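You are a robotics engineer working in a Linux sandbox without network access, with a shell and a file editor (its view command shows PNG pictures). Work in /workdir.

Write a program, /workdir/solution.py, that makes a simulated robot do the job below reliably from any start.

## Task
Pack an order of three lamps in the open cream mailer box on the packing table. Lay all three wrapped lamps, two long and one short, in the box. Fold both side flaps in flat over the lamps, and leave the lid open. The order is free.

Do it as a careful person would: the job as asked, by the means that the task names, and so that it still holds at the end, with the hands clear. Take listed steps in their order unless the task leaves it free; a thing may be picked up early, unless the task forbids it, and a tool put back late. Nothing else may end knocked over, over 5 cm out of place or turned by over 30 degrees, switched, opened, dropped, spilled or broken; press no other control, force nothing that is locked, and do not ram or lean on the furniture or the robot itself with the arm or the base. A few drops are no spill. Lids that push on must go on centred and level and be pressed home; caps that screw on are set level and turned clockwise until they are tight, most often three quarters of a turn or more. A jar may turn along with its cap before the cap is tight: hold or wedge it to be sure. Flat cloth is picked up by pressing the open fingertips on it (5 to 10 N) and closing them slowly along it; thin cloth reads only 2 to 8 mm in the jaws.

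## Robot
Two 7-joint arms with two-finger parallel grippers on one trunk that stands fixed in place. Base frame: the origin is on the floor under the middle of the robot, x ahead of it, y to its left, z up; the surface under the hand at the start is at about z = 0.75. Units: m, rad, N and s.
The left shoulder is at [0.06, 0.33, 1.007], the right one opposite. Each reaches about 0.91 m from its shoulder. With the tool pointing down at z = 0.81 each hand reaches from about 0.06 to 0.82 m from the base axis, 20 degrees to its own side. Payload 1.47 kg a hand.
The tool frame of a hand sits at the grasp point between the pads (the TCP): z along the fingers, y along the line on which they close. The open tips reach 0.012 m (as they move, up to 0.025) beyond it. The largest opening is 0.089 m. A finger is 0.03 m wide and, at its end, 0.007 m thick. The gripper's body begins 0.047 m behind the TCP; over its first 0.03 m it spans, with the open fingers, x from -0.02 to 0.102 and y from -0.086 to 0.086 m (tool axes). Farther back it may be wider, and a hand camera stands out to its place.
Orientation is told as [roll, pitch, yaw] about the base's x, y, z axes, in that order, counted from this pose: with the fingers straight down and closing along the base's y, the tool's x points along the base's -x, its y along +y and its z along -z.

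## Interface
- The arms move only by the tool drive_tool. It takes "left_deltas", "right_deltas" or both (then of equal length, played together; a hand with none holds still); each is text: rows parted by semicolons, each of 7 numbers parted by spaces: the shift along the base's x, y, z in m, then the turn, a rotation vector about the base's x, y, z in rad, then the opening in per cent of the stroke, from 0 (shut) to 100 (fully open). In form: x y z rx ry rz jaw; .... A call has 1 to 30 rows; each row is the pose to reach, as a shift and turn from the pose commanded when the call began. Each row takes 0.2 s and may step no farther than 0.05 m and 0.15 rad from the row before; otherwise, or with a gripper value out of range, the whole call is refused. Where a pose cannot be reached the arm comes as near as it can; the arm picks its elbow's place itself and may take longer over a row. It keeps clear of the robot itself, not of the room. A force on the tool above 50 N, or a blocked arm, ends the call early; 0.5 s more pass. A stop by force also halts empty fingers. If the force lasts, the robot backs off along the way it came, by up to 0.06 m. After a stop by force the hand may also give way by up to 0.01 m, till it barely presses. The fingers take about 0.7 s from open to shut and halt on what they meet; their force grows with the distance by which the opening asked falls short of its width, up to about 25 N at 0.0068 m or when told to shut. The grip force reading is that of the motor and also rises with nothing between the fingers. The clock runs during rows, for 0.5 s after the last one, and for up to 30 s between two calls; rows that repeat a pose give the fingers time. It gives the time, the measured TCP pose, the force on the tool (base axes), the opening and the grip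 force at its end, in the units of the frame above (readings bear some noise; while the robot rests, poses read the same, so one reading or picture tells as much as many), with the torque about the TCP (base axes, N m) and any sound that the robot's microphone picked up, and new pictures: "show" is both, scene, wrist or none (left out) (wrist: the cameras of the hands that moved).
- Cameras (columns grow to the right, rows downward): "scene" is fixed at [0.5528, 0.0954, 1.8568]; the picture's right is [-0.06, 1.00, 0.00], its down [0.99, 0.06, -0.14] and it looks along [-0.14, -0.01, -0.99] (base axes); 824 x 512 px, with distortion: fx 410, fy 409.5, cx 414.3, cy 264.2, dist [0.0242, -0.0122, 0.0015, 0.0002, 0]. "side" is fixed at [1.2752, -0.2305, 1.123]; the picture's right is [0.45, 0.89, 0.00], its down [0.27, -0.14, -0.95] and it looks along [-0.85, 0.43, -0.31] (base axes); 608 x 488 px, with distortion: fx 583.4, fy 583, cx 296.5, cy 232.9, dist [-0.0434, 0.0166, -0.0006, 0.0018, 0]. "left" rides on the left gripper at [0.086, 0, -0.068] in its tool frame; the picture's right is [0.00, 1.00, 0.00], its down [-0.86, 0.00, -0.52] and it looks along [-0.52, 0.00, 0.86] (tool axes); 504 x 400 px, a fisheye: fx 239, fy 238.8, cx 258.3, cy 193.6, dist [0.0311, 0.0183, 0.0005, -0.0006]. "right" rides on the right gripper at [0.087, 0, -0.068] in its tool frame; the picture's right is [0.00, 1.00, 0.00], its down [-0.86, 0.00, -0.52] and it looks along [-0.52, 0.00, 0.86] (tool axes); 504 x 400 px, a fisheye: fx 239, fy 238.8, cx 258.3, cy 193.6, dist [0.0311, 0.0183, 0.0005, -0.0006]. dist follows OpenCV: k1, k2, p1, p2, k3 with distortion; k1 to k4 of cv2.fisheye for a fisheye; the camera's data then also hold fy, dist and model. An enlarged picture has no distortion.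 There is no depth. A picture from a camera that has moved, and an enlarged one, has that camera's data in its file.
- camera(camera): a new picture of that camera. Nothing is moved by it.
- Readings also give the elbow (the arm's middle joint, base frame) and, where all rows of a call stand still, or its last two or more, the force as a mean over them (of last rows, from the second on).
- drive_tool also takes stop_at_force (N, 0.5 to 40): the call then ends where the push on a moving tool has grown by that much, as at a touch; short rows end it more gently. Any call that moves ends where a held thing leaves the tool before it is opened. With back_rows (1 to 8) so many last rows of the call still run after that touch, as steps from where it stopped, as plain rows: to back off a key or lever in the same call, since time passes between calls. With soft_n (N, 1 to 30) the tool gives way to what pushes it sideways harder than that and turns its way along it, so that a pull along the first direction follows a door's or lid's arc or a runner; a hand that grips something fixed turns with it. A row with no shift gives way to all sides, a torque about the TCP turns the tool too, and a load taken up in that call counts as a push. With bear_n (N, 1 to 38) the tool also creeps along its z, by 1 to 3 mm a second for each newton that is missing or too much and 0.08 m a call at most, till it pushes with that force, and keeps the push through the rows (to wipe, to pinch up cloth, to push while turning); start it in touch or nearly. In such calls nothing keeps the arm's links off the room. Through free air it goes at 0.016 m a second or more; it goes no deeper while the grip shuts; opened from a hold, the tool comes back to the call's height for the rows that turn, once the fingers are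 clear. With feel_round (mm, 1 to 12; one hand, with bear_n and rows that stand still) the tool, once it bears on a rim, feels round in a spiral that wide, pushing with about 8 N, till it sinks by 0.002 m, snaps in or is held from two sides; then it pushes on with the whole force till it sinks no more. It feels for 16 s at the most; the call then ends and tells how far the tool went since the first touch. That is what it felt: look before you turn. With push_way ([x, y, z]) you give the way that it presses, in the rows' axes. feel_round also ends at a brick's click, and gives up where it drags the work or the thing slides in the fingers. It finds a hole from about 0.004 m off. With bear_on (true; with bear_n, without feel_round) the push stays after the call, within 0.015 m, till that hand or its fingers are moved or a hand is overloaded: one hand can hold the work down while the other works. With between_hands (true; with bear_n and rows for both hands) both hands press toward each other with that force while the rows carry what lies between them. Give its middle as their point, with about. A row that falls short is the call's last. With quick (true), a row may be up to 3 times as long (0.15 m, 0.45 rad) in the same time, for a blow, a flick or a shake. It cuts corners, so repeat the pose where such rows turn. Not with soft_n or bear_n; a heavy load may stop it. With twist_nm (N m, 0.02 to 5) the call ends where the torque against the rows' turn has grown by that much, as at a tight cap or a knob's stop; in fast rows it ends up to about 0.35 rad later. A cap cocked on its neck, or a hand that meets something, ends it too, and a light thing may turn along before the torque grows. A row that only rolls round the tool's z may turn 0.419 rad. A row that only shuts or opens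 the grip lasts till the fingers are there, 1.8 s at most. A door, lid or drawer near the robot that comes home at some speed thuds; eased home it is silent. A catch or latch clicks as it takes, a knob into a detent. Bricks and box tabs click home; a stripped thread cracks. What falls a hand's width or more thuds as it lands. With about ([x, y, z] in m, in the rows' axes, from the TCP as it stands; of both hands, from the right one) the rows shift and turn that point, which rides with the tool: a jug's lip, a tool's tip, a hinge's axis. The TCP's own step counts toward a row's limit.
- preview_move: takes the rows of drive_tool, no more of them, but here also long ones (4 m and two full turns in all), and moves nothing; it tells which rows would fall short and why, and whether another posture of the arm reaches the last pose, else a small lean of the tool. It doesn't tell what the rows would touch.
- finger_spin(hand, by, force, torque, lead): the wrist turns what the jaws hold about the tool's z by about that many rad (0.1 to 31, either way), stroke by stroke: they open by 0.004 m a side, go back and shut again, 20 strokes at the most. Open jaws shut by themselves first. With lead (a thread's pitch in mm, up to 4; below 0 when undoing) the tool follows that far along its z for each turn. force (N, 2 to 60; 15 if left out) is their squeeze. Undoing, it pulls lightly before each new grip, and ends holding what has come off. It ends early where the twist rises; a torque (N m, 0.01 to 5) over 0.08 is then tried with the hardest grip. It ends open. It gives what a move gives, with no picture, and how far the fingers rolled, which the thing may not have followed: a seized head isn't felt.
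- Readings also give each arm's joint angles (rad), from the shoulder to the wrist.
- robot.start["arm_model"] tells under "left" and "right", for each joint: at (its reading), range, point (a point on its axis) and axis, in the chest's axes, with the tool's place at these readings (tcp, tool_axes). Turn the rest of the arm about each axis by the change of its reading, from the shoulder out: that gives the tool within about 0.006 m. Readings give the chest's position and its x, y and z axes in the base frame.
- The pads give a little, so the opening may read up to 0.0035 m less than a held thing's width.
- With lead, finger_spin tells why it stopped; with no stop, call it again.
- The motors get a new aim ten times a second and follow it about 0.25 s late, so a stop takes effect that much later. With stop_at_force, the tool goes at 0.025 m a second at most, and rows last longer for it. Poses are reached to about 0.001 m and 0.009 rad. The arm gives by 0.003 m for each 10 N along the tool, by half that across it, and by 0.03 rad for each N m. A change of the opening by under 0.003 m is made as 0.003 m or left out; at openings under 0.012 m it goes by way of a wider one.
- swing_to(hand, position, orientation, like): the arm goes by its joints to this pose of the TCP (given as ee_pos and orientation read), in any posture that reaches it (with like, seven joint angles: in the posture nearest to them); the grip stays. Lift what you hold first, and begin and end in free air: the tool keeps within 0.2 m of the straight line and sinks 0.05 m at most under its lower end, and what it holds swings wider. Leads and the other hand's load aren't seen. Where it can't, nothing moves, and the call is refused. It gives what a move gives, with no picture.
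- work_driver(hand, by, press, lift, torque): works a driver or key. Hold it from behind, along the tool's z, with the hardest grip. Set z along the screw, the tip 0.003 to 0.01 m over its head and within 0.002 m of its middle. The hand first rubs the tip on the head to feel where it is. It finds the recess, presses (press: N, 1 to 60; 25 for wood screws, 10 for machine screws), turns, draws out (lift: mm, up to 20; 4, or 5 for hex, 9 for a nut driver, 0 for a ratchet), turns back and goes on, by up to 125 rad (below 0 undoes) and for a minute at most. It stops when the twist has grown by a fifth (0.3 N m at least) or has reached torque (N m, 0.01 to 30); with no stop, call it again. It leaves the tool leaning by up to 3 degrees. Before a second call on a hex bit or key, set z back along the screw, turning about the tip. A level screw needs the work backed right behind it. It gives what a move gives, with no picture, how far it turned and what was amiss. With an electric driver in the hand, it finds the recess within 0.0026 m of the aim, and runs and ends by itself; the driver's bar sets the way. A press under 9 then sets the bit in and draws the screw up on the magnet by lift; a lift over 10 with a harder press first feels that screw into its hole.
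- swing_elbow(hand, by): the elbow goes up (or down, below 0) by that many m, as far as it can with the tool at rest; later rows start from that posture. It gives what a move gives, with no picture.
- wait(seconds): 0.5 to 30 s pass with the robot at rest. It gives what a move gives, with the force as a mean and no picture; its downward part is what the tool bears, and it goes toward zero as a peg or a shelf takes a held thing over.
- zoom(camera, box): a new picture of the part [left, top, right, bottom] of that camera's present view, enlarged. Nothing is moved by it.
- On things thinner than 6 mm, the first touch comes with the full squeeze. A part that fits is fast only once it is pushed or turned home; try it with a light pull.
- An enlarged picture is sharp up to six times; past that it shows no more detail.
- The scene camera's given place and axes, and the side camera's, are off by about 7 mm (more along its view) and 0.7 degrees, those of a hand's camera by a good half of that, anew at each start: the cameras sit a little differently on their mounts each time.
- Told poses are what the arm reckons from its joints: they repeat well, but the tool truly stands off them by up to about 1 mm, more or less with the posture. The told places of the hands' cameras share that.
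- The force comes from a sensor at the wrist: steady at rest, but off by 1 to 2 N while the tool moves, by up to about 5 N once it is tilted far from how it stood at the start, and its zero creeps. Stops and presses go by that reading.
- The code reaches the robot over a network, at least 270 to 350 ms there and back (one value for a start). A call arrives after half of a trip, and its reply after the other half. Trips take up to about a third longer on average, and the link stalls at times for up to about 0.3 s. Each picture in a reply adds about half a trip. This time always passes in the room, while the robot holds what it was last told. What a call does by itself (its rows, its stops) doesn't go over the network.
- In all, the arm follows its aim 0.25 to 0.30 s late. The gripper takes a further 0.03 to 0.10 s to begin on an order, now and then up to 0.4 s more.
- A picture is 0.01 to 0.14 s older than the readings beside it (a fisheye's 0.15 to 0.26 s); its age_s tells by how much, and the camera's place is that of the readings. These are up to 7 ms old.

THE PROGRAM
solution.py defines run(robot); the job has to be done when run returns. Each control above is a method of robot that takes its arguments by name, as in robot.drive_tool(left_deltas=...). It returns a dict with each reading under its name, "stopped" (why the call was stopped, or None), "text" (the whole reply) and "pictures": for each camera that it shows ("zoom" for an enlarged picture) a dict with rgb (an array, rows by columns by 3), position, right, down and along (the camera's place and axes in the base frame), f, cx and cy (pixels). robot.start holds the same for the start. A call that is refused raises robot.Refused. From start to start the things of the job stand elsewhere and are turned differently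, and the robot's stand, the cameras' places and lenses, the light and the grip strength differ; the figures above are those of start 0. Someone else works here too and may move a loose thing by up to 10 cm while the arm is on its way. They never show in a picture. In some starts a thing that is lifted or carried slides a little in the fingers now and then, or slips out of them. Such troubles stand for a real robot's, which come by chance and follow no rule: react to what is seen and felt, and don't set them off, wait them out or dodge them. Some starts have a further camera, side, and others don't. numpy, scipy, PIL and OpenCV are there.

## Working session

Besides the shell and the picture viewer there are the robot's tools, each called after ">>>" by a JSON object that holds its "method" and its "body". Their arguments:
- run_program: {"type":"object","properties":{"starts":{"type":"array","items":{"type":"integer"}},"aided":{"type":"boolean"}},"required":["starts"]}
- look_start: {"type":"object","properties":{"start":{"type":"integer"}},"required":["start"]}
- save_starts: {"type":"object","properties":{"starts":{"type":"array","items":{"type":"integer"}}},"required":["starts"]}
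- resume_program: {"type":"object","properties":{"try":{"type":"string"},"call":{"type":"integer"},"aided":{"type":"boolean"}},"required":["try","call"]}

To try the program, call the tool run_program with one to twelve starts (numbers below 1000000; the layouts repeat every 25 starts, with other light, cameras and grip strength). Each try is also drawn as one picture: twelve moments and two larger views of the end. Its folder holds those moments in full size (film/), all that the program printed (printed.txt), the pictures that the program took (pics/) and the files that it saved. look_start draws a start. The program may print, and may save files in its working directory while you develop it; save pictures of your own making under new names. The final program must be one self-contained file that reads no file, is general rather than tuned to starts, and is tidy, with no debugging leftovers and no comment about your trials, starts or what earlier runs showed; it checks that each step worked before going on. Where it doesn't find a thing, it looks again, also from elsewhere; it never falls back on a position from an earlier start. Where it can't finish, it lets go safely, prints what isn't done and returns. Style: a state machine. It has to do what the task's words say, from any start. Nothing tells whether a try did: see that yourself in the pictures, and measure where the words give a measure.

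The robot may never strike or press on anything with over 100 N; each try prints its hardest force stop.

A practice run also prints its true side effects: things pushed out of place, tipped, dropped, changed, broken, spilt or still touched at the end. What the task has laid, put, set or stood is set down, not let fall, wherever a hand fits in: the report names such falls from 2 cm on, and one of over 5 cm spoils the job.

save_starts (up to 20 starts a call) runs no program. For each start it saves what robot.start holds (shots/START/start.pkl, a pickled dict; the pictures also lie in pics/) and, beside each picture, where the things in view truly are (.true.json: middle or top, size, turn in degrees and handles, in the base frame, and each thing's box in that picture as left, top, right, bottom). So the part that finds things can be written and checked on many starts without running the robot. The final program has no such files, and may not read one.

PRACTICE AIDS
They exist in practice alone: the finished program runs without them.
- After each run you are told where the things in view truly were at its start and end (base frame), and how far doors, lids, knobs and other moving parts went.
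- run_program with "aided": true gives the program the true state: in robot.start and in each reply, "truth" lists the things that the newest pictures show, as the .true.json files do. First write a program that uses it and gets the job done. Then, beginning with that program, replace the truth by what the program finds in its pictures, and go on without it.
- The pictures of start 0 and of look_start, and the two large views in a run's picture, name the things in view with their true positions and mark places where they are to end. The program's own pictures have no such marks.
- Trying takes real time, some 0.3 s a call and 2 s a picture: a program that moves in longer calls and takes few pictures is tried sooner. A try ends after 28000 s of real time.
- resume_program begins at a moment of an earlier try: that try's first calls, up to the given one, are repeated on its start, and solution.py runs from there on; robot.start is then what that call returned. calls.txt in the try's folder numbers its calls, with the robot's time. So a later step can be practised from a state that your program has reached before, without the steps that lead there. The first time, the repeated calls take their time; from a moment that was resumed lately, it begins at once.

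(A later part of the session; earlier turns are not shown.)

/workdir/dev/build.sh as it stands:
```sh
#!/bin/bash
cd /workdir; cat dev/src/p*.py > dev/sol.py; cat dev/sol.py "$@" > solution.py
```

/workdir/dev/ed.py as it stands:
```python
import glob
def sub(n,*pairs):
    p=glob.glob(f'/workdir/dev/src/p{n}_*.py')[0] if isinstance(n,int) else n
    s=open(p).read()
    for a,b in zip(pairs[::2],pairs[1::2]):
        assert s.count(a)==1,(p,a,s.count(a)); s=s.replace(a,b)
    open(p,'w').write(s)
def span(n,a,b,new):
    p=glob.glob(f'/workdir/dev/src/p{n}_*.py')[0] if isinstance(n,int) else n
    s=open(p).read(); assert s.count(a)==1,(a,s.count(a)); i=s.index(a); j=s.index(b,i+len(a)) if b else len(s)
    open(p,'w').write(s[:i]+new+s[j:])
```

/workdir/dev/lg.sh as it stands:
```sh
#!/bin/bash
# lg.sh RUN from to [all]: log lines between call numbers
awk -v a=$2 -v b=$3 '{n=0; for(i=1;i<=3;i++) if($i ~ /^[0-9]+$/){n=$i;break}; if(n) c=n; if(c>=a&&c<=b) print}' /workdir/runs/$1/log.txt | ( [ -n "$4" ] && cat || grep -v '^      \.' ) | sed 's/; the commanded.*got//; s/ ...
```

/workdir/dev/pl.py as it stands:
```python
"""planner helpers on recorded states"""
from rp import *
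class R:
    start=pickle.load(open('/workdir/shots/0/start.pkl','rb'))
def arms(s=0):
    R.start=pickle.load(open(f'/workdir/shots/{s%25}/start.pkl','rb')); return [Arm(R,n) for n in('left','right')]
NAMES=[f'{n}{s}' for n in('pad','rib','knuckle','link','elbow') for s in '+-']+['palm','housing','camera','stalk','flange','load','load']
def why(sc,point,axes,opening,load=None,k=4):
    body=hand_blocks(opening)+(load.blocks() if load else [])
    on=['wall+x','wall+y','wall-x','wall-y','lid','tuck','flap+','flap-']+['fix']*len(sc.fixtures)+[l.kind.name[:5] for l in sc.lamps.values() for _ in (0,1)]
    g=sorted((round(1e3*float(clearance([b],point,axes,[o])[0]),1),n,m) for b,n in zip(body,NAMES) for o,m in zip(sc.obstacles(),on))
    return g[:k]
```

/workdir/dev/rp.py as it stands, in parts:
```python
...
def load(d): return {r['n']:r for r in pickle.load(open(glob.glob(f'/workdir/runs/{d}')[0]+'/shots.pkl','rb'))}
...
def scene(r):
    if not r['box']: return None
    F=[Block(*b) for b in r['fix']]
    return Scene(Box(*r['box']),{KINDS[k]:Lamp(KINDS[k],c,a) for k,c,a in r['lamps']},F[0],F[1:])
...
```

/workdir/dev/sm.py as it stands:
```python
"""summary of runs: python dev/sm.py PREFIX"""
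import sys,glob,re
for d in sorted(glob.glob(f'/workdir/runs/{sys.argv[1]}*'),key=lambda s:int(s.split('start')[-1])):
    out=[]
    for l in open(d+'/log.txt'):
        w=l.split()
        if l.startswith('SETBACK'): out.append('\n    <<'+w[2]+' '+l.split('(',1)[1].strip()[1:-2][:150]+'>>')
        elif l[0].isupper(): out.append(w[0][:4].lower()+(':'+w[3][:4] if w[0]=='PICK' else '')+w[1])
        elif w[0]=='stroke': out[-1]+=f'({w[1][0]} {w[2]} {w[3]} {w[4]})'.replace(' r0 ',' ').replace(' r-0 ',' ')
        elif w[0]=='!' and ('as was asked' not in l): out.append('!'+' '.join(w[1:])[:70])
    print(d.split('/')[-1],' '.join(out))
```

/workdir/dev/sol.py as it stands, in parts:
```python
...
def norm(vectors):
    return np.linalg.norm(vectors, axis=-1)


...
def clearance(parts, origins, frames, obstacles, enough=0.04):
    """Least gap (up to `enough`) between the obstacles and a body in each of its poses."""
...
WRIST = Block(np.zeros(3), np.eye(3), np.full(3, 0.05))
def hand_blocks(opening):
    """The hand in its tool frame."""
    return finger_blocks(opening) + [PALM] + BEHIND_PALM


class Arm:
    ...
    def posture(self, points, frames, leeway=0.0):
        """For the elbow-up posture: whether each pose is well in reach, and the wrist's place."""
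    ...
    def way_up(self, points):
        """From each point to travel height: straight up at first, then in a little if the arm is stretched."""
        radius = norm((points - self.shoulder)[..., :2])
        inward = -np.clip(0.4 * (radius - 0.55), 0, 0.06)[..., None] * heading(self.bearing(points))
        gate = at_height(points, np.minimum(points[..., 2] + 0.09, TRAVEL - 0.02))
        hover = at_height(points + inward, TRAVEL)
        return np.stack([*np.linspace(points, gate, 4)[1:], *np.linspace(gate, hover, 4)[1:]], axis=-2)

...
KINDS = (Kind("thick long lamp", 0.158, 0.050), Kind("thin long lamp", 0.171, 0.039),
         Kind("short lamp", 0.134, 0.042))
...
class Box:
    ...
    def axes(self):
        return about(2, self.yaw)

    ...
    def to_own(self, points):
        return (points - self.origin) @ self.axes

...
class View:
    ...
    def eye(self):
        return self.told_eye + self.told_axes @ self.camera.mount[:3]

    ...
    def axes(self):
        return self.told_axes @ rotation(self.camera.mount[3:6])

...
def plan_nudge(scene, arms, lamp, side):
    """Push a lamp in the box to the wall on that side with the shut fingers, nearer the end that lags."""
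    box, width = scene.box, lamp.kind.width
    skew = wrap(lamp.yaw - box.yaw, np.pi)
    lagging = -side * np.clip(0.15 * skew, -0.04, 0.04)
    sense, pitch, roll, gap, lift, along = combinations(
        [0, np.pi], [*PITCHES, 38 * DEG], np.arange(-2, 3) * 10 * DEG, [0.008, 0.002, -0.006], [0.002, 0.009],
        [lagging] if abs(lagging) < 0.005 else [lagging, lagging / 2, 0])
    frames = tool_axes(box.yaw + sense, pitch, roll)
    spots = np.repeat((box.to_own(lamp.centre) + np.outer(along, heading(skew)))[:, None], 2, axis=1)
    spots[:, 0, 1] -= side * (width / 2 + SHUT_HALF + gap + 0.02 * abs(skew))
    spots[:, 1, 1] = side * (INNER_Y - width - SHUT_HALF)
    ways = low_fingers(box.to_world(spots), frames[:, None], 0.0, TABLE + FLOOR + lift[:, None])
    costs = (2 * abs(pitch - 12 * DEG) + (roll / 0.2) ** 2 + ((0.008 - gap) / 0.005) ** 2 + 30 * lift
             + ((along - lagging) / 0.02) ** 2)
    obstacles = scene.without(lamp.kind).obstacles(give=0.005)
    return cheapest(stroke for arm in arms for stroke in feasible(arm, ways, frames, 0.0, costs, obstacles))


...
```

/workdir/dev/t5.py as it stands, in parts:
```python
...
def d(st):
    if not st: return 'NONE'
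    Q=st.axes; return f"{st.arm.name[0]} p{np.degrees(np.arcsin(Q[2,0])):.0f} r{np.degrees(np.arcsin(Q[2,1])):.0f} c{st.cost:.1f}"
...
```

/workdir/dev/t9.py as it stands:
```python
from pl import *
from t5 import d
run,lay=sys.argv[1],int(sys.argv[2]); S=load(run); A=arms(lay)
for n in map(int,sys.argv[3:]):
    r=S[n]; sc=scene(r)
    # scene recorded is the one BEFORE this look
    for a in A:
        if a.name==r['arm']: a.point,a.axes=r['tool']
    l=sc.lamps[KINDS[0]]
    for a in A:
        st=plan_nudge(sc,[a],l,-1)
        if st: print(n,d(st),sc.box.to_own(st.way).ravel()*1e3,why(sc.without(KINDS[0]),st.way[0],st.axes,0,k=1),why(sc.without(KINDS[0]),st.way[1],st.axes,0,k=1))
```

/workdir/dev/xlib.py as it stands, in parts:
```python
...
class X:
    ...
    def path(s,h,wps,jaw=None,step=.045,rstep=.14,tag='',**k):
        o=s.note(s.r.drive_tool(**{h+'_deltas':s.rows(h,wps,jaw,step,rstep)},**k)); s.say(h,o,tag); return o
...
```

>>> {"method": "run_program", "body": {"starts": [1,19,16,21,22,23,24,6], "aided": true}}

```text
start 1: the program ran to its end; ended at 454 s after 201 calls; force stops 0; side effects: none; picture: runs/018_start1/film.png
truly, at the start (base frame, m): long wrapped lamp middle [0.335, -0.101, 0.771], turned -156.0 degrees; mailer box top [0.827, 0.004, 0.753], turned 86.0 degrees; long wrapped lamp middle [0.345, -0.271, 0.771], turned 92.0 degrees; short wrapped lamp middle [0.478, 0.189, 0.771], turned 65.0 degrees; mailer box right flap middle [0.832, 0.117, 0.843], turned to 110.0 degrees (shut 0.0, open 180.0); mailer box left flap middle [0.817, -0.108, 0.843], turned to 110.0 degrees (shut 0.0, open 180.0); mailer box tuck flap middle [0.554, 0.023, 0.824], turned to 68.0 degrees (shut 90.0, open 0.0); mailer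 box lid middle [0.647, 0.017, 0.81], turned to 180.9 degrees (shut 0.0, open 180.0)
truly, at the end (base frame, m): long wrapped lamp middle [0.757, 0.008, 0.774], turned -8.0 degrees; mailer box top [0.824, 0.002, 0.753], turned 86.0 degrees; long wrapped lamp middle [0.883, 0.001, 0.774], turned 1.0 degrees; short wrapped lamp middle [0.816, -0.013, 0.774], turned -6.0 degrees; mailer box right flap middle [0.827, 0.065, 0.808], turned to -0.0 degrees (shut 0.0, open 180.0); mailer box left flap middle [0.818, -0.061, 0.808], turned to -0.0 degrees (shut 0.0, open 180.0); green pass sticker middle [0.55, 0.651, 0.751], turned -90.0 degrees; white weighing tray middle [0.595, 0.558, 0.762], turned -90.0 degrees
truly, parts that move: mailer box right flap turns from 0 (shut) to 180 (open) degrees: 110 at the start, -0 to 113.1 on the way, -0 at the end; mailer box left flap turns from 0 (shut) to 180 (open) degrees: 110 at the start, -0 to 110 on the way, -0 at the end; mailer box tuck flap turns from 90 (shut) to 0 (open) degrees: 68 at the start, 67.9 to 68 on the way, 67.9 at the end; mailer box lid turns from 0 (shut) to 180 (open) degrees: 180.9 at the start, 180.9 to 182.9 on the way, 182.9 at the end
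All three lamps lie in the box, both side flaps are folded in, and the lid is open.

start 19: the program ran to its end; ended at 372 s after 168 calls; force stops 0; side effects: none; picture: runs/018_start19/film.png
truly, at the start (base frame, m): long wrapped lamp middle [0.394, -0.057, 0.771], turned 97.0 degrees; mailer box top [0.796, 0.095, 0.753], turned 128.0 degrees; long wrapped lamp middle [0.358, -0.147, 0.771], turned 103.0 degrees; short wrapped lamp middle [0.425, 0.037, 0.771], turned 113.0 degrees; mailer box right flap middle [0.725, 0.182, 0.843], turned to 110.0 degrees (shut 0.0, open 180.0); mailer box left flap middle [0.863, 0.004, 0.843], turned to 110.0 degrees (shut 0.0, open 180.0); mailer box tuck flap middle [0.58, -0.074, 0.824], turned to 68.0 degrees (shut 90.0, open 0.0); mailer box lid middle [0.654, -0.016, 0.81], turned to 180.9 degrees (shut 0.0, open 180.0); blue bin middle [0.649, -0.382, 0.815], turned -96.0 degrees; large bubble wrap sheet middle [0.661, -0.384, 0.774], its own corners [[0.535, -0.273, 0.793], [0.506, -0.464, 0.786], [0.799, -0.494, 0.789], [0.809, -0.302, 0.789]], 89% lying open; small bubble wrap sheet middle [0.649, -0.383, 0.755], its own corners [[0.512, -0.285, 0.755], [0.497, -0.456, 0.755], [0.786, -0.482, 0.755], [0.801, -0.311, 0.755]], 100% lying open; small bubble wrap sheet middle [0.657, -0.382, 0.76], its own corners [[0.522, -0.281, 0.76], [0.504, -0.452, 0.76], [0.792, -0.483, 0.76], [0.81, -0.312, 0.76]], 100% lying open; small bubble wrap sheet middle [0.667, -0.384, 0.765], its own corners [[0.531, -0.285, 0.765], [0.515, -0.456, 0.765], [0.803, -0.484, 0.764], [0.82, -0.312, 0.765]], 100% lying open; white weighing tray middle [0.545, 0.508, 0.762], turned -90.0 degrees; mailer box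 middle [0.796, 0.095, 0.78], turned 128.0 degrees
truly, at the end (base frame, m): long wrapped lamp middle [0.745, 0.051, 0.774], turned -141.0 degrees; mailer box top [0.796, 0.095, 0.753], turned 128.0 degrees; long wrapped lamp middle [0.847, 0.119, 0.774], turned 30.0 degrees; short wrapped lamp middle [0.784, 0.097, 0.774], turned 35.0 degrees; mailer box right flap middle [0.756, 0.143, 0.808], turned to -0.0 degrees (shut 0.0, open 180.0); mailer box left flap middle [0.833, 0.044, 0.808], turned to -0.0 degrees (shut 0.0, open 180.0); green pass sticker middle [0.5, 0.601, 0.751], turned -90.0 degrees; white weighing tray middle [0.545, 0.508, 0.762], turned -90.0 degrees; green pass sticker middle [0.55, 0.605, 0.751], turned -80.0 degrees; sticker sheet middle [0.55, 0.605, 0.75], turned -86.0 degrees; parcel scale tare button middle [0.488, 0.74, 0.769], slid to -0.0 (shut 0.0, open 0.002); green pass sticker middle [0.6, 0.608, 0.751], turned -70.0 degrees
truly, parts that move: mailer box right flap turns from 0 (shut) to 180 (open) degrees: 110 at the start, -0 to 110.1 on the way, -0 at the end; mailer box left flap turns from 0 (shut) to 180 (open) degrees: 110 at the start, -0 to 110.1 on the way, -0 at the end; mailer box tuck flap turns from 90 (shut) to 0 (open) degrees: 68 at the start, 67.9 to 68 on the way, 67.9 at the end; mailer box lid turns from 0 (shut) to 180 (open) degrees: 180.9 at the start, 180.9 to 182 on the way, 182 at the end; parcel scale tare button slides from 0 (shut) to 2 (open) mm: -0 at the start, -0 to -0 on the way, -0 at the end
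All three lamps lie in the box, both side flaps are folded in, and the lid is open.

start 16: the program ran to its end; ended at 336 s after 154 calls; force stops 0; side effects: none; picture: runs/018_start16/film.png
truly, at the start (base frame, m): long wrapped lamp middle [0.405, -0.012, 0.771], turned 118.0 degrees; mailer box top [0.726, 0.061, 0.753], turned 171.0 degrees; long wrapped lamp middle [0.324, -0.296, 0.771], turned -34.0 degrees; short wrapped lamp middle [0.454, 0.281, 0.771], turned -130.0 degrees; mailer box right flap middle [0.614, 0.076, 0.843], turned to 110.0 degrees (shut 0.0, open 180.0); mailer box left flap middle [0.837, 0.041, 0.843], turned to 110.0 degrees (shut 0.0, open 180.0); mailer box tuck flap middle [0.685, -0.209, 0.824], turned to 68.0 degrees (shut 90.0, open 0.0); mailer box lid middle [0.698, -0.117, 0.81], turned to 180.9 degrees (shut 0.0, open 180.0)
truly, at the end (base frame, m): long wrapped lamp middle [0.717, -0.006, 0.774], turned 82.0 degrees; mailer box top [0.726, 0.06, 0.753], turned 171.0 degrees; long wrapped lamp middle [0.74, 0.118, 0.774], turned 78.0 degrees; short wrapped lamp middle [0.716, 0.054, 0.774], turned -101.0 degrees; mailer box right flap middle [0.663, 0.068, 0.808], turned to -0.0 degrees (shut 0.0, open 180.0); mailer box left flap middle [0.788, 0.048, 0.808], turned to -0.0 degrees (shut 0.0, open 180.0); green pass sticker middle [0.55, 0.601, 0.751], turned -90.0 degrees; white weighing tray middle [0.595, 0.508, 0.762], turned -90.0 degrees; parcel scale tare button middle [0.538, 0.74, 0.769], slid to -0.0 (shut 0.0, open 0.002); green pass sticker middle [0.6, 0.605, 0.751], turned -80.0 degrees; sticker sheet middle [0.6, 0.605, 0.75], turned -86.0 degrees
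truly, parts that move: mailer box right flap turns from 0 (shut) to 180 (open) degrees: 110 at the start, -0 to 110.1 on the way, -0 at the end; mailer box left flap turns from 0 (shut) to 180 (open) degrees: 110 at the start, -0 to 110.1 on the way, -0 at the end; mailer box tuck flap turns from 90 (shut) to 0 (open) degrees: 68 at the start, 67.9 to 68 on the way, 67.9 at the end; mailer box lid turns from 0 (shut) to 180 (open) degrees: 180.9 at the start, 180.9 to 182.1 on the way, 182.1 at the end; parcel scale tare button slides from 0 (shut) to 2 (open) mm: -0 at the start, -0 to -0 on the way, -0 at the end
All three lamps lie in the box, both side flaps are folded in, and the lid is open.

start 21: the program ran to its end; ended at 344 s after 152 calls; force stops 0; side effects: none; picture: runs/018_start21/film.png
truly, at the start (base frame, m): long wrapped lamp middle [0.399, 0.066, 0.771], turned -141.0 degrees; mailer box top [0.751, 0.136, 0.753], turned -92.0 degrees; long wrapped lamp middle [0.397, -0.254, 0.771], turned -68.0 degrees; short wrapped lamp middle [0.43, 0.307, 0.771], turned 53.0 degrees; mailer box right flap middle [0.749, 0.023, 0.843], turned to 110.0 degrees (shut 0.0, open 180.0); mailer box left flap middle [0.758, 0.248, 0.843], turned to 110.0 degrees (shut 0.0, open 180.0); blue bin middle [0.75, -0.282, 0.815], turned -96.0 degrees; large bubble wrap sheet middle [0.761, -0.284, 0.774], its own corners [[0.635, -0.173, 0.793], [0.606, -0.364, 0.786], [0.899, -0.394, 0.789], [0.909, -0.202, 0.789]], 89% lying open; small bubble wrap sheet middle [0.749, -0.283, 0.755], its own corners [[0.612, -0.185, 0.755], [0.597, -0.356, 0.755], [0.886, -0.382, 0.755], [0.901, -0.21, 0.755]], 100% lying open; small bubble wrap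 sheet middle [0.757, -0.282, 0.76], its own corners [[0.622, -0.181, 0.76], [0.604, -0.352, 0.76], [0.892, -0.383, 0.76], [0.91, -0.212, 0.76]], 100% lying open; small bubble wrap sheet middle [0.767, -0.284, 0.765], its own corners [[0.631, -0.185, 0.765], [0.615, -0.356, 0.765], [0.903, -0.383, 0.764], [0.92, -0.212, 0.765]], 100% lying open
truly, at the end (base frame, m): long wrapped lamp middle [0.685, 0.133, 0.774], turned 179.0 degrees; mailer box top [0.751, 0.136, 0.753], turned -92.0 degrees; long wrapped lamp middle [0.809, 0.125, 0.774], turned -7.0 degrees; short wrapped lamp middle [0.746, 0.134, 0.774], turned -4.0 degrees; mailer box right flap middle [0.751, 0.073, 0.808], turned to -0.0 degrees (shut 0.0, open 180.0); mailer box left flap middle [0.756, 0.199, 0.808], turned to -0.0 degrees (shut 0.0, open 180.0)
truly, parts that move: mailer box right flap turns from 0 (shut) to 180 (open) degrees: 110 at the start, -0 to 110.1 on the way, -0 at the end; mailer box left flap turns from 0 (shut) to 180 (open) degrees: 110 at the start, -0 to 110.1 on the way, -0 at the end; mailer box lid turns from 0 (shut) to 180 (open) degrees: 180.9 at the start, 180.9 to 181.9 on the way, 181.9 at the end; mailer box tuck flap turns from 90 (shut) to 0 (open) degrees: 68 at the start, 67.9 to 68 on the way, 67.9 at the end
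All three lamps lie in the box, both side flaps are folded in, and the lid is open.

start 22: the program ran to its end; ended at 392 s after 178 calls; force stops 0; side effects: none; picture: runs/018_start22/film.png
truly, at the start (base frame, m): long wrapped lamp middle [0.37, 0.054, 0.771], turned -145.0 degrees; mailer box top [0.704, -0.004, 0.753], turned 21.0 degrees; long wrapped lamp middle [0.361, -0.19, 0.771], turned -144.0 degrees; short wrapped lamp middle [0.487, 0.148, 0.771], turned 175.0 degrees; mailer box right flap middle [0.808, 0.038, 0.843], turned to 110.0 degrees (shut 0.0, open 180.0); mailer box left flap middle [0.598, -0.042, 0.843], turned to 110.0 degrees (shut 0.0, open 180.0); mailer box tuck flap middle [0.606, 0.251, 0.824], turned to 68.0 degrees (shut 90.0, open 0.0); mailer box lid middle [0.64, 0.164, 0.81], turned to 180.9 degrees (shut 0.0, open 180.0); mailer box middle [0.704, -0.004, 0.78], turned 21.0 degrees
truly, at the end (base frame, m): long wrapped lamp middle [0.679, 0.064, 0.774], turned -72.0 degrees; mailer box top [0.702, -0.001, 0.753], turned 21.0 degrees; long wrapped lamp middle [0.734, -0.052, 0.774], turned -64.0 degrees; short wrapped lamp middle [0.689, 0.003, 0.774], turned 109.0 degrees; mailer box right flap middle [0.76, 0.024, 0.808], turned to -0.0 degrees (shut 0.0, open 180.0); mailer box left flap middle [0.643, -0.021, 0.808], turned to -0.0 degrees (shut 0.0, open 180.0)
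truly, parts that move: mailer box right flap turns from 0 (shut) to 180 (open) degrees: 110 at the start, -0 to 110.1 on the way, -0 at the end; mailer box left flap turns from 0 (shut) to 180 (open) degrees: 110 at the start, -0 to 111.8 on the way, -0 at the end; mailer box tuck flap turns from 90 (shut) to 0 (open) degrees: 68 at the start, 67.9 to 68 on the way, 67.9 at the end; mailer box lid turns from 0 (shut) to 180 (open) degrees: 180.9 at the start, 180.9 to 183.1 on the way, 183.1 at the end
All three lamps lie in the box, both side flaps are folded in, and the lid is open.

start 23: the program ran to its end; ended at 410 s after 184 calls; force stops 0; side effects: none; picture: runs/018_start23/film.png
truly, at the start (base frame, m): long wrapped lamp middle [0.279, 0.15, 0.771], turned 176.0 degrees; mailer box top [0.752, 0.12, 0.753], turned -101.0 degrees; long wrapped lamp middle [0.39, -0.302, 0.771], turned 59.0 degrees; short wrapped lamp middle [0.525, 0.391, 0.771], turned 69.0 degrees; mailer box right flap middle [0.733, 0.009, 0.843], turned to 110.0 degrees (shut 0.0, open 180.0); mailer box left flap middle [0.776, 0.23, 0.843], turned to 110.0 degrees (shut 0.0, open 180.0)
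truly, at the end (base frame, m): long wrapped lamp middle [0.688, 0.137, 0.774], turned 166.0 degrees; mailer box top [0.752, 0.121, 0.753], turned -101.0 degrees; long wrapped lamp middle [0.808, 0.115, 0.774], turned -3.0 degrees; short wrapped lamp middle [0.743, 0.108, 0.774], turned -13.0 degrees; mailer box right flap middle [0.743, 0.058, 0.808], turned to -0.0 degrees (shut 0.0, open 180.0); mailer box left flap middle [0.767, 0.182, 0.808], turned to -0.0 degrees (shut 0.0, open 180.0); white weighing tray middle [0.595, 0.608, 0.762], turned -90.0 degrees; green pass sticker middle [0.55, 0.701, 0.751], turned -90.0 degrees
truly, parts that move: mailer box right flap turns from 0 (shut) to 180 (open) degrees: 110 at the start, -0 to 112.8 on the way, -0 at the end; mailer box left flap turns from 0 (shut) to 180 (open) degrees: 110 at the start, -0 to 110.1 on the way, -0 at the end; mailer box lid turns from 0 (shut) to 180 (open) degrees: 180.9 at the start, 180.9 to 183 on the way, 183 at the end; mailer box tuck flap turns from 90 (shut) to 0 (open) degrees: 68 at the start, 67.9 to 68 on the way, 67.9 at the end
All three lamps lie in the box, both side flaps are folded in, and the lid is open.

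start 24: the program ran to its end; ended at 391 s after 179 calls; force stops 0; side effects: none; picture: runs/018_start24/film.png
truly, at the start (base frame, m): long wrapped lamp middle [0.404, 0.012, 0.771], turned -130.0 degrees; mailer box top [0.767, 0.129, 0.753], turned -8.0 degrees; long wrapped lamp middle [0.363, -0.176, 0.771], turned -28.0 degrees; short wrapped lamp middle [0.359, 0.258, 0.771], turned 110.0 degrees; mailer box right flap middle [0.879, 0.116, 0.843], turned to 110.0 degrees (shut 0.0, open 180.0); mailer box left flap middle [0.656, 0.146, 0.843], turned to 110.0 degrees (shut 0.0, open 180.0); blue bin middle [0.649, -0.282, 0.815], turned -96.0 degrees; large bubble wrap sheet middle [0.661, -0.284, 0.774], its own corners [[0.535, -0.173, 0.793], [0.506, -0.364, 0.786], [0.799, -0.394, 0.789], [0.809, -0.202, 0.789]], 89% lying open; small bubble wrap sheet middle [0.649, -0.283, 0.755], its own corners [[0.512, -0.185, 0.755], [0.497, -0.356, 0.755], [0.786, -0.382, 0.755], [0.801, -0.211, 0.755]], 100% lying open; small bubble wrap sheet middle [0.657, -0.282, 0.76], its own corners [[0.522, -0.181, 0.76], [0.504, -0.352, 0.76], [0.792, -0.383, 0.76], [0.81, -0.212, 0.76]], 100% lying open; small bubble wrap sheet middle [0.667, -0.284, 0.765], its own corners [[0.531, -0.185, 0.765], [0.515, -0.356, 0.765], [0.803, -0.384, 0.764], [0.82, -0.212, 0.765]], 100% lying open
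truly, at the end (base frame, m): long wrapped lamp middle [0.763, 0.062, 0.774], turned -97.0 degrees; mailer box top [0.767, 0.129, 0.753], turned -7.0 degrees; long wrapped lamp middle [0.782, 0.189, 0.774], turned -105.0 degrees; short wrapped lamp middle [0.756, 0.122, 0.774], turned 81.0 degrees; mailer box right flap middle [0.83, 0.124, 0.808], turned to -0.0 degrees (shut 0.0, open 180.0); mailer box left flap middle [0.705, 0.14, 0.808], turned to -0.0 degrees (shut 0.0, open 180.0); white weighing tray middle [0.545, 0.608, 0.762], turned -90.0 degrees; green pass sticker middle [0.5, 0.701, 0.751], turned -90.0 degrees; green pass sticker middle [0.55, 0.705, 0.751], turned -80.0 degrees; sticker sheet middle [0.55, 0.705, 0.75], turned -86.0 degrees
truly, parts that move: mailer box right flap turns from 0 (shut) to 180 (open) degrees: 110 at the start, -0 to 110.1 on the way, -0 at the end; mailer box left flap turns from 0 (shut) to 180 (open) degrees: 110 at the start, -0 to 112.9 on the way, -0 at the end; mailer box lid turns from 0 (shut) to 180 (open) degrees: 180.9 at the start, 180.9 to 183.2 on the way, 183.2 at the end; mailer box tuck flap turns from 90 (shut) to 0 (open) degrees: 68 at the start, 67.9 to 68 on the way, 67.9 at the end
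All three lamps lie in the box, both side flaps are folded in, and the lid is open.

start 6: the program ran to its end; ended at 341 s after 153 calls; force stops 0; side effects: none; picture: runs/018_start6/film.png
truly, at the start (base frame, m): long wrapped lamp middle [0.419, 0.13, 0.771], turned -176.0 degrees; mailer box top [0.643, 0.035, 0.753], turned -101.0 degrees; long wrapped lamp middle [0.305, -0.221, 0.771], turned -110.0 degrees; short wrapped lamp middle [0.24, 0.102, 0.771], turned -103.0 degrees; mailer box right flap middle [0.623, -0.076, 0.843], turned to 110.0 degrees (shut 0.0, open 180.0); mailer box left flap middle [0.668, 0.145, 0.843], turned to 110.0 degrees (shut 0.0, open 180.0); mailer box middle [0.643, 0.035, 0.78], turned -101.0 degrees; blue bin middle [0.649, -0.382, 0.815], turned -96.0 degrees; large bubble wrap sheet middle [0.661, -0.384, 0.774], its own corners [[0.535, -0.273, 0.793], [0.506, -0.464, 0.786], [0.799, -0.494, 0.789], [0.809, -0.302, 0.789]], 89% lying open; small bubble wrap sheet middle [0.649, -0.383, 0.755], its own corners [[0.512, -0.285, 0.755], [0.497, -0.456, 0.755], [0.786, -0.482, 0.755], [0.801, -0.311, 0.755]], 100% lying open; small bubble wrap sheet middle [0.657, -0.382, 0.76], its own corners [[0.522, -0.281, 0.76], [0.504, -0.452, 0.76], [0.792, -0.483, 0.76], [0.81, -0.312, 0.76]], 100% lying open; small bubble wrap sheet middle [0.667, -0.384, 0.765], its own corners [[0.531, -0.285, 0.765], [0.515, -0.456, 0.765], [0.803, -0.484, 0.764], [0.82, -0.312, 0.765]], 100% lying open
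truly, at the end (base frame, m): long wrapped lamp middle [0.575, 0.051, 0.774], turned -13.0 degrees; mailer box top [0.642, 0.036, 0.753], turned -102.0 degrees; long wrapped lamp middle [0.698, 0.021, 0.774], turned -14.0 degrees; short wrapped lamp middle [0.632, 0.041, 0.774], turned -12.0 degrees; mailer box right flap middle [0.632, -0.026, 0.808], turned to -0.0 degrees (shut 0.0, open 180.0); mailer box left flap middle [0.657, 0.097, 0.808], turned to -0.0 degrees (shut 0.0, open 180.0); white weighing tray middle [0.545, 0.508, 0.762], turned -90.0 degrees; green pass sticker middle [0.55, 0.605, 0.751], turned -80.0 degrees; sticker sheet middle [0.55, 0.605, 0.75], turned -86.0 degrees; parcel scale tare button middle [0.488, 0.74, 0.769], slid to -0.0 (shut 0.0, open 0.002); green pass sticker middle [0.6, 0.608, 0.751], turned -70.0 degrees
truly, parts that move: mailer box right flap turns from 0 (shut) to 180 (open) degrees: 110 at the start, -0 to 110.1 on the way, -0 at the end; mailer box left flap turns from 0 (shut) to 180 (open) degrees: 110 at the start, -0 to 110.1 on the way, -0 at the end; parcel scale tare button slides from 0 (shut) to 2 (open) mm: -0 at the start, -0 to -0 on the way, -0 at the end; mailer box lid turns from 0 (shut) to 180 (open) degrees: 180.9 at the start, 180.9 to 182.2 on the way, 182.2 at the end; mailer box tuck flap turns from 90 (shut) to 0 (open) degrees: 68 at the start, 67.9 to 68 on the way, 67.9 at the end
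All three lamps lie in the box, both side flaps are folded in, and the lid is open.
```

```bash
cd /workdir; python dev/sm.py 018_ | sed 's/([lr] p[^)]*)//g'
```

```text
018_start1 surv2 slid20 pick:thic32 lay47 nudg57 pick:thin85 lay99 nudg109 pick:shor119 lay135 fold145 slid157 fold170 surv182 done201
018_start6 surv2 pick:thic20 lay35 nudg45 pick:thin53 lay67 nudg77 pick:shor85 lay100 fold110 fold122 surv134 done153
018_start16 surv2 pick:thic20 lay35 nudg45 pick:thin55 lay69 nudg79 pick:shor87 lay102 fold112 fold123 surv135 done154
018_start19 surv2 pick:thic20 lay35 nudg45 pick:thin67 lay81 nudg91 pick:shor99 lay114 fold124 fold135 surv148 done168
018_start21 surv2 pick:thic20 lay35 nudg45 pick:thin53 lay67 nudg77 pick:shor87 lay101 fold111 fold122 surv133 done152
018_start22 surv2 slid20 pick:thic32 lay47 nudg57 pick:thin67 lay81 nudg91 pick:shor99 lay114 fold124 slid136 fold148 surv159 done178
018_start23 surv2 slid20 pick:thic33 lay50 nudg60 pick:thin70 lay84 nudg94 pick:shor104 lay119 fold129 slid140 fold153 surv165 done184
018_start24 surv2 slid20 pick:thic32 lay49 nudg59 pick:thin69 lay83 nudg93 pick:shor101 lay115 fold125 slid137 fold149 surv160 done179
```

View /workdir/runs/018_start24/film.png

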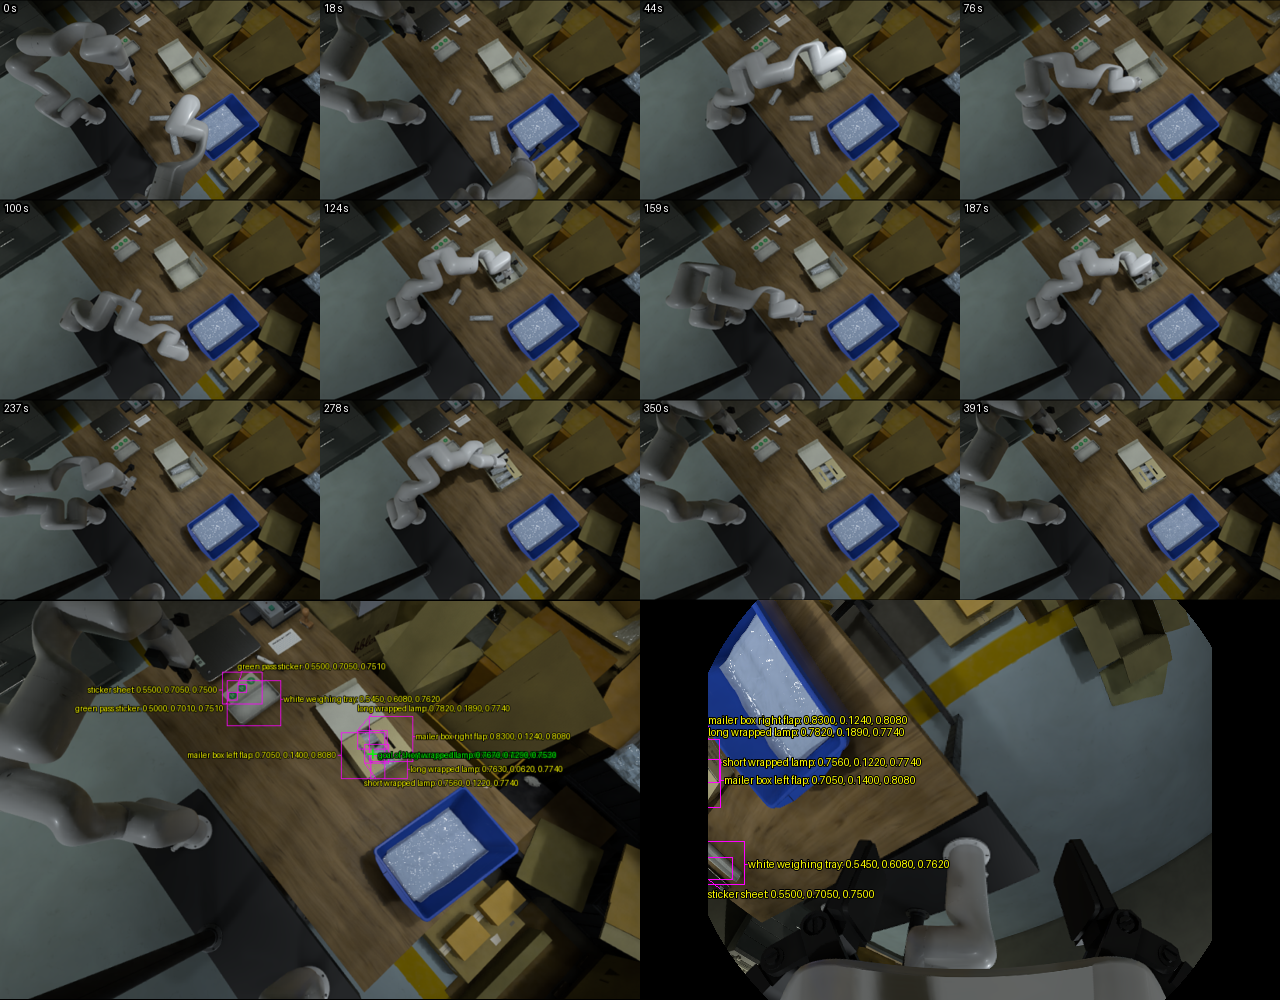

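```bash
cd /workdir; bash dev/lg.sh 018_start19 45 67 all | cut -c1-130 | sed 's/|.*//; s/F \[.*q/q/'; python dev/t9.py 018_start19 19 47 49 52 54 57
```

```text
 look 45 l z0.250 m0.97 B(0.795,0.092,127.6) f[112. 110.5 181.5] thick[-5 0 24 -1] 
NUDGE 45 t102 thick long lamp -1 slid [-0.4 -1.1 -0.2]
 . 46 s t104.4 l [0.6985, 0.0902, 0.9995] q [ 0.2 0.4 0. 1.6 0.4 0.8 -0.9]
 look 47 l z0.250 m0.97 B(0.794,0.092,127.8) f[111.6 110.7 181.9] thick[-5 0 24 -1] 
 . 48 d t107.8 l [0.7547, 0.0683, 0.8874] q [ 0.2 0.8 0.1 1.4 0.4 0.6 -0.9]
 look 49 l z0.137 m0.97 B(0.796,0.093,127.6) f[111.6 110.9 181. ] thick[-4 2 24 2] 
 . 50 d t111.5 l [0.6982, 0.0897, 1.0003] q [ 0.2 0.4 0.1 1.6 0.4 0.8 -0.9]
 . 51 s t112.8 l [0.6974, 0.0922, 1.0] q [ 0.5 0.4 -0.2 1.5 0.2 0.8 -0.7]
 look 52 l z0.250 m0.97 B(0.795,0.093,127.8) f[111.5 110.9 181.5] thick[-6 0 24 -1] 
 . 53 s t115.2 l [0.7011, 0.0872, 1.0] q [ 0.3 0.4 0. 1.5 0.4 0.8 -0.9]
 look 54 l z0.250 m0.97 B(0.795,0.093,127.8) f[112. 110.9 181.5] thick[-5 0 24 -1] 
 . 55 d t118.6 l [0.7569, 0.0659, 0.8802] q [ 0.3 0.8 0.1 1.3 0.4 0.6 -0.9]
 look 56 l z0.130 m0.97 B(0.796,0.093,127.6) f[112. 111.2 180.8] thick[-3 2 24 2] 
 . 57 d t122.9 l [0.7006, 0.0875, 1.0001] q [ 0.2 0.4 0.1 1.6 0.4 0.8 -0.8]
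 . 58 s t125.0 l [0.6969, 0.0928, 1.0015] q [ 0.5 0.4 -0.2 1.5 0.2 0.8 -0.7]
 look 59 l z0.250 m0.97 B(0.795,0.093,127.8) f[111.6 110.8 181.4] thick[-6 0 24 -1] 
 . 60 d t128.3 l [0.7583, 0.0665, 0.8874] q [ 0.5 0.8 -0.2 1.3 0.3 0.7 -0.7]
 look 61 l z0.137 m0.97 B(0.796,0.093,127.6) f[111.6 110.9 181. ] thick[-2 2 24 1] 
 . 62 d t130.3 l [0.753, 0.0728, 0.8869] q [ 0.5 0.8 -0.2 1.3 0.3 0.7 -0.8]
 stroke left p20 r-10 c3.5 o0.000 [806.4 113.7 797.1]
 . 63 d t134.8 l [0.7536, 0.0733, 0.7973] q [ 0.5 0.9 -0.1 1.3 0.3 0.5 -0.8]
 . 64 d t139.9 l [0.8067, 0.1134, 0.7964] q [ 0.3 1.1 -0.1 1. 0.3 0.7 -0.8]
 . 65 d t141.0 l [0.8014, 0.1098, 0.7962] q [ 0.3 1. -0.1 1.1 0.3 0.7 -0.8]
 . 66 d t144.4 l [0.7448, 0.1274, 0.9999] q [ 0.4 0.6 -0.2 1.3 0.2 0.9 -0.8]
 look 67 l z0.250 m0.97 B(0.794,0.093,127.7) f[111.5 111. 181.7] thick[-13 -58 24 -8] 
PICK 67 t144 thin long lamp -1 slid [-1.4 -1.1 -0.1]
47 l p30 r0 c0.6 [  5.5  46.1  47.    5.5 -25.   47. ] [(7.9, 'housing', 'flap+')] [(7.9, 'housing', 'flap+')]
49 l p30 r0 c0.8 [  5.9  45.8  47.    5.9 -25.   47. ] [(7.0, 'housing', 'flap+')] [(7.0, 'housing', 'flap+')]
52 l p20 r-10 c3.8 [  8.7  46.8  47.1   8.7 -20.9  47.1] [(3.9, 'link+', 'lid')] [(21.4, 'housing', 'flap+')]
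54 l p30 r0 c0.8 [  5.7  46.2  47.    5.7 -25.   47. ] [(7.1, 'housing', 'flap+')] [(7.1, 'housing', 'flap+')]Traceback (most recent call last):
  File "/workdir/dev/t9.py", line 5, in <module>
    r=S[n]; sc=scene(r)
      ~^^^
KeyError: 57
```

```bash
cd /workdir; cat > dev/t10.py <<'E'
from pl import *
import sol
from t5 import d
S=load('018_start19'); A=arms(19); a=A[0]; a.point,a.axes=S[49]['tool']
for n in (49,52):
    sc=scene(S[n]); l=sc.lamps[KINDS[0]]
    orig=sol.feasible
    def spy(arm,ways,frames,opening,costs,obstacles,*k,**kw):
        t=Rotation.from_matrix(frames @ arm.axes.T).magnitude()
        for i in np.flatnonzero(t<0.05)[:4]:
            P=np.concatenate([ways[i],arm.way_up(ways[i,0]),arm.way_up(ways[i,-1])])
            r,w=arm.posture(P,frames[i]); r2,_=arm.posture(P,frames[i],0.04)
            print(n,sc.box.to_own(ways[i]).ravel()*1e3,r*1,r2.all(),(norm(w-arm.shoulder).max()-arm.stretch)*1e3,clearance(hand_blocks(0),P,frames[i],obstacles)*1e3,clearance([WRIST],w,np.eye(3),obstacles).min())
        return orig(arm,ways,frames,opening,costs,obstacles,*k,**kw)
    sol.feasible=spy; print(d(plan_nudge(sc,[a],l,-1))); sol.feasible=orig
E
python dev/t10.py
```

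```text
49 [  1.9  45.8  40.    1.9 -25.   40. ] [1 1 1 1 1 1 1 1 1 1 1 1 1 1] True -14.480782712731788 [ 5.4  7.  20.2 28.7 40.  40.  40.  40.  22.  37.  40.  40.  40.  40. ] 0.04
49 [  5.9  45.8  47.    5.9 -25.   47. ] [1 1 1 1 1 1 1 1 1 1 1 1 1 1] True -16.725912509686136 [ 7.   7.  22.  29.3 40.  40.  40.  40.  22.  37.  40.  40.  40.  40. ] 0.04
49 [  1.9  39.8  40.    1.9 -25.   40. ] [1 1 1 1 1 1 1 1 1 1 1 1 1 1] True -14.480782712731788 [ 5.4  7.  22.  34.7 40.  40.  40.  40.  22.  37.  40.  40.  40.  40. ] 0.04
49 [  5.9  39.8  47.    5.9 -25.   47. ] [1 1 1 1 1 1 1 1 1 1 1 1 1 1] True -16.725912509686136 [ 7.  7. 22. 37. 40. 40. 40. 40. 22. 37. 40. 40. 40. 40.] 0.04
l p30 r0 c0.8
52 [  9.4  48.8  40.    9.4 -25.   40. ] [1 1 1 1 1 1 1 1 1 1 1 1 1 1] True -17.988688305393907 [ 0.5  0.5 15.5 25.7 40.  40.  40.  40.  15.5 30.5 40.  40.  40.  40. ] 0.04
52 [ 13.5  48.8  47.   13.5 -25.   47. ] [1 1 1 1 1 1 1 1 1 1 1 1 1 1] True -20.194892569528555 [ 0.5  0.5 15.5 29.3 40.  40.  40.  40.  15.5 30.5 40.  40.  40.  40. ] 0.04
52 [  9.4  42.8  40.    9.4 -25.   40. ] [1 1 1 1 1 1 1 1 1 1 1 1 1 1] True -17.988688305393907 [ 0.5  0.5 15.5 30.5 40.  40.  40.  40.  15.5 30.5 40.  40.  40.  40. ] 0.04
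52 [ 13.5  42.8  47.   13.5 -25.   47. ] [1 1 1 1 1 1 1 1 1 1 1 1 1 1] True -20.194892569528555 [ 0.5  0.5 15.5 30.5 40.  40.  40.  40.  15.5 30.5 40.  40.  40.  40. ] 0.04
l p20 r-10 c4.9
```

```bash
cd /workdir; python - <<'E'
import sys; sys.path.insert(0,'dev')
from ed import *
sub(5,'''        [lagging] if abs(lagging) < 0.005 else [lagging, lagging / 2, 0])''','''        lagging / 2 + np.array([-1, 0, 1]) * max(abs(lagging) / 2, 0.01))''')
E
bash dev/build.sh dev/dbg.py; time python dev/t9.py 018_start19 19 47 49 52 54; python dev/t9.py 017_start1 1 59 65 70; time python dev/t5.py | cut -c1-60
```

```text
47 l p30 r0 c0.8 [  6.7  46.1  47.    6.7 -25.   47. ] [(6.9, 'housing', 'flap+')] [(6.9, 'housing', 'flap+')]
49 l p30 r0 c0.8 [ -3.  46.  47.  -3. -25.  47.] [(8.0, 'link+', 'wall+y')] [(14.5, 'elbow-', 'wall-y')]
52 l p30 r0 c2.7 [ -2.7  48.4  40.   -2.7 -25.   40. ] [(5.4, 'elbow+', 'lid')] [(10.0, 'palm', 'wall-y')]
54 l p30 r0 c0.9 [ -3.4  46.3  47.   -3.4 -25.   47. ] [(7.7, 'link+', 'lid')] [(14.5, 'elbow-', 'wall-y')]
59 l p10 r-10 c2.2 [  2.1  42.3  45.5   2.1 -21.2  45.5] [(8.0, 'elbow+', 'lid')] [(27.8, 'camera', 'flap-')]
59 r p30 r0 c1.7 [ -5.1  44.5  47.   -5.1 -25.   47. ] [(8.8, 'housing', 'flap-')] [(8.8, 'housing', 'flap-')]
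65 l p10 r-10 c2.9 [  5.5  44.7  45.5   5.5 -21.2  45.5] [(5.7, 'link+', 'lid')] [(31.2, 'camera', 'flap-')]
65 r p30 r0 c1.2 [ -1.6  47.2  47.   -1.6 -25.   47. ] [(6.8, 'link-', 'lid')] [(12.1, 'housing', 'flap-')]
70 l p10 r-10 c3.1 [ -2.1  45.3  45.5  -2.1 -21.2  45.5] [(5.2, 'link+', 'lid')] [(25.3, 'camera', 'flap-')]
70 r p30 r0 c2.3 [ -9.3  47.3  47.   -9.3 -25.   47. ] [(6.7, 'link-', 'lid')] [(6.8, 'housing', 'flap-')]
0 [0 0 0] [] 0.4s | ['l p10 r0 c0.7', 'l p10 r0 c0.7', 'l p1
1 [-10  -4   0] [] 5.6s | ['r p10 r0 c1.1', 'l p20 r0 c2.5',
2 [0 0 0] [] 0.3s | ['l p10 r0 c0.7', 'l p10 r0 c0.7', 'l p1
3 [0 0 0] [] 0.3s | ['r p20 r0 c1.4', 'r p20 r0 c0.9', 'r p2
4 [-12   2   0] [] 7.2s | ['l p20 r0 c1.6', 'l p30 r0 c4.0',
5 [0 8 0] [] 1.1s | ['l p10 r0 c0.7', 'l p10 r0 c0.8', 'l p1
6 [0 0 0] [] 0.4s | ['l p10 r0 c0.7', 'l p10 r0 c0.7', 'l p1
7 [ 4  0 23] [] 2.3s | ['l p20 r0 c1.3', 'l p20 r0 c1.4', 'l
8 [4 2 0] [] 1.8s | ['l p10 r0 c0.7', 'l p10 r0 c0.7', 'l p2
9 [-4 -4  0] [] 8.1s | ['l p20 r0 c0.9', 'l p20 r0 c6.5', 'l
10 [-10   4   0] [] 4.2s | ['l p20 r0 c0.9', 'l p20 r0 c1.8'
11 [0 0 0] [] 0.5s | ['l p10 r0 c0.7', 'l p10 r0 c0.7', 'l p
12 [-4  2  0] [] 1.2s | ['l p20 r0 c0.9', 'l p20 r0 c0.9', '
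13 [-6  0  0] [] 2.2s | ['l p10 r0 c0.8', 'l p10 r0 c0.8', '
14 [0 0 0] [] 0.3s | ['l p20 r0 c0.9', 'NONE', 'l p20 r0 c0.
15 [0 0 0] [] 0.4s | ['l p10 r0 c0.7', 'r p20 r0 c0.9', 'l p
16 [0 0 0] [] 0.4s | ['l p10 r0 c0.7', 'l p10 r0 c0.7', 'l p
17 [0 0 0] [] 0.4s | ['l p10 r0 c0.7', 'l p10 r0 c0.7', 'l p
18 [0 0 0] [] 0.3s | ['r p10 r0 c2.2', 'r p10 r0 c0.7', 'l p
19 [0 0 0] [] 0.3s | ['l p20 r0 c1.7', 'l p20 r0 c1.5', 'l p
20 [0 0 0] [] 0.3s | ['l p20 r0 c0.9', 'l p10 r0 c0.7', 'l p
21 [0 0 0] [] 0.2s | ['l p10 r0 c1.1', 'l p10 r0 c1.2', 'l p
22 [2 2 0] [] 0.4s | ['l p20 r0 c0.9', 'l p20 r0 c0.9', 'l p
23 [-2  2  0] [] 0.7s | ['l p10 r0 c0.8', 'l p10 r0 c0.8', '
24 [-2  0  0] [] 1.1s | ['l p10 r0 c0.7', 'l p10 r0 c0.7', '
real	0m1.541s
user	0m1.582s
sys	0m0.117s

real	0m50.593s
user	0m49.879s
sys	0m0.773s
```

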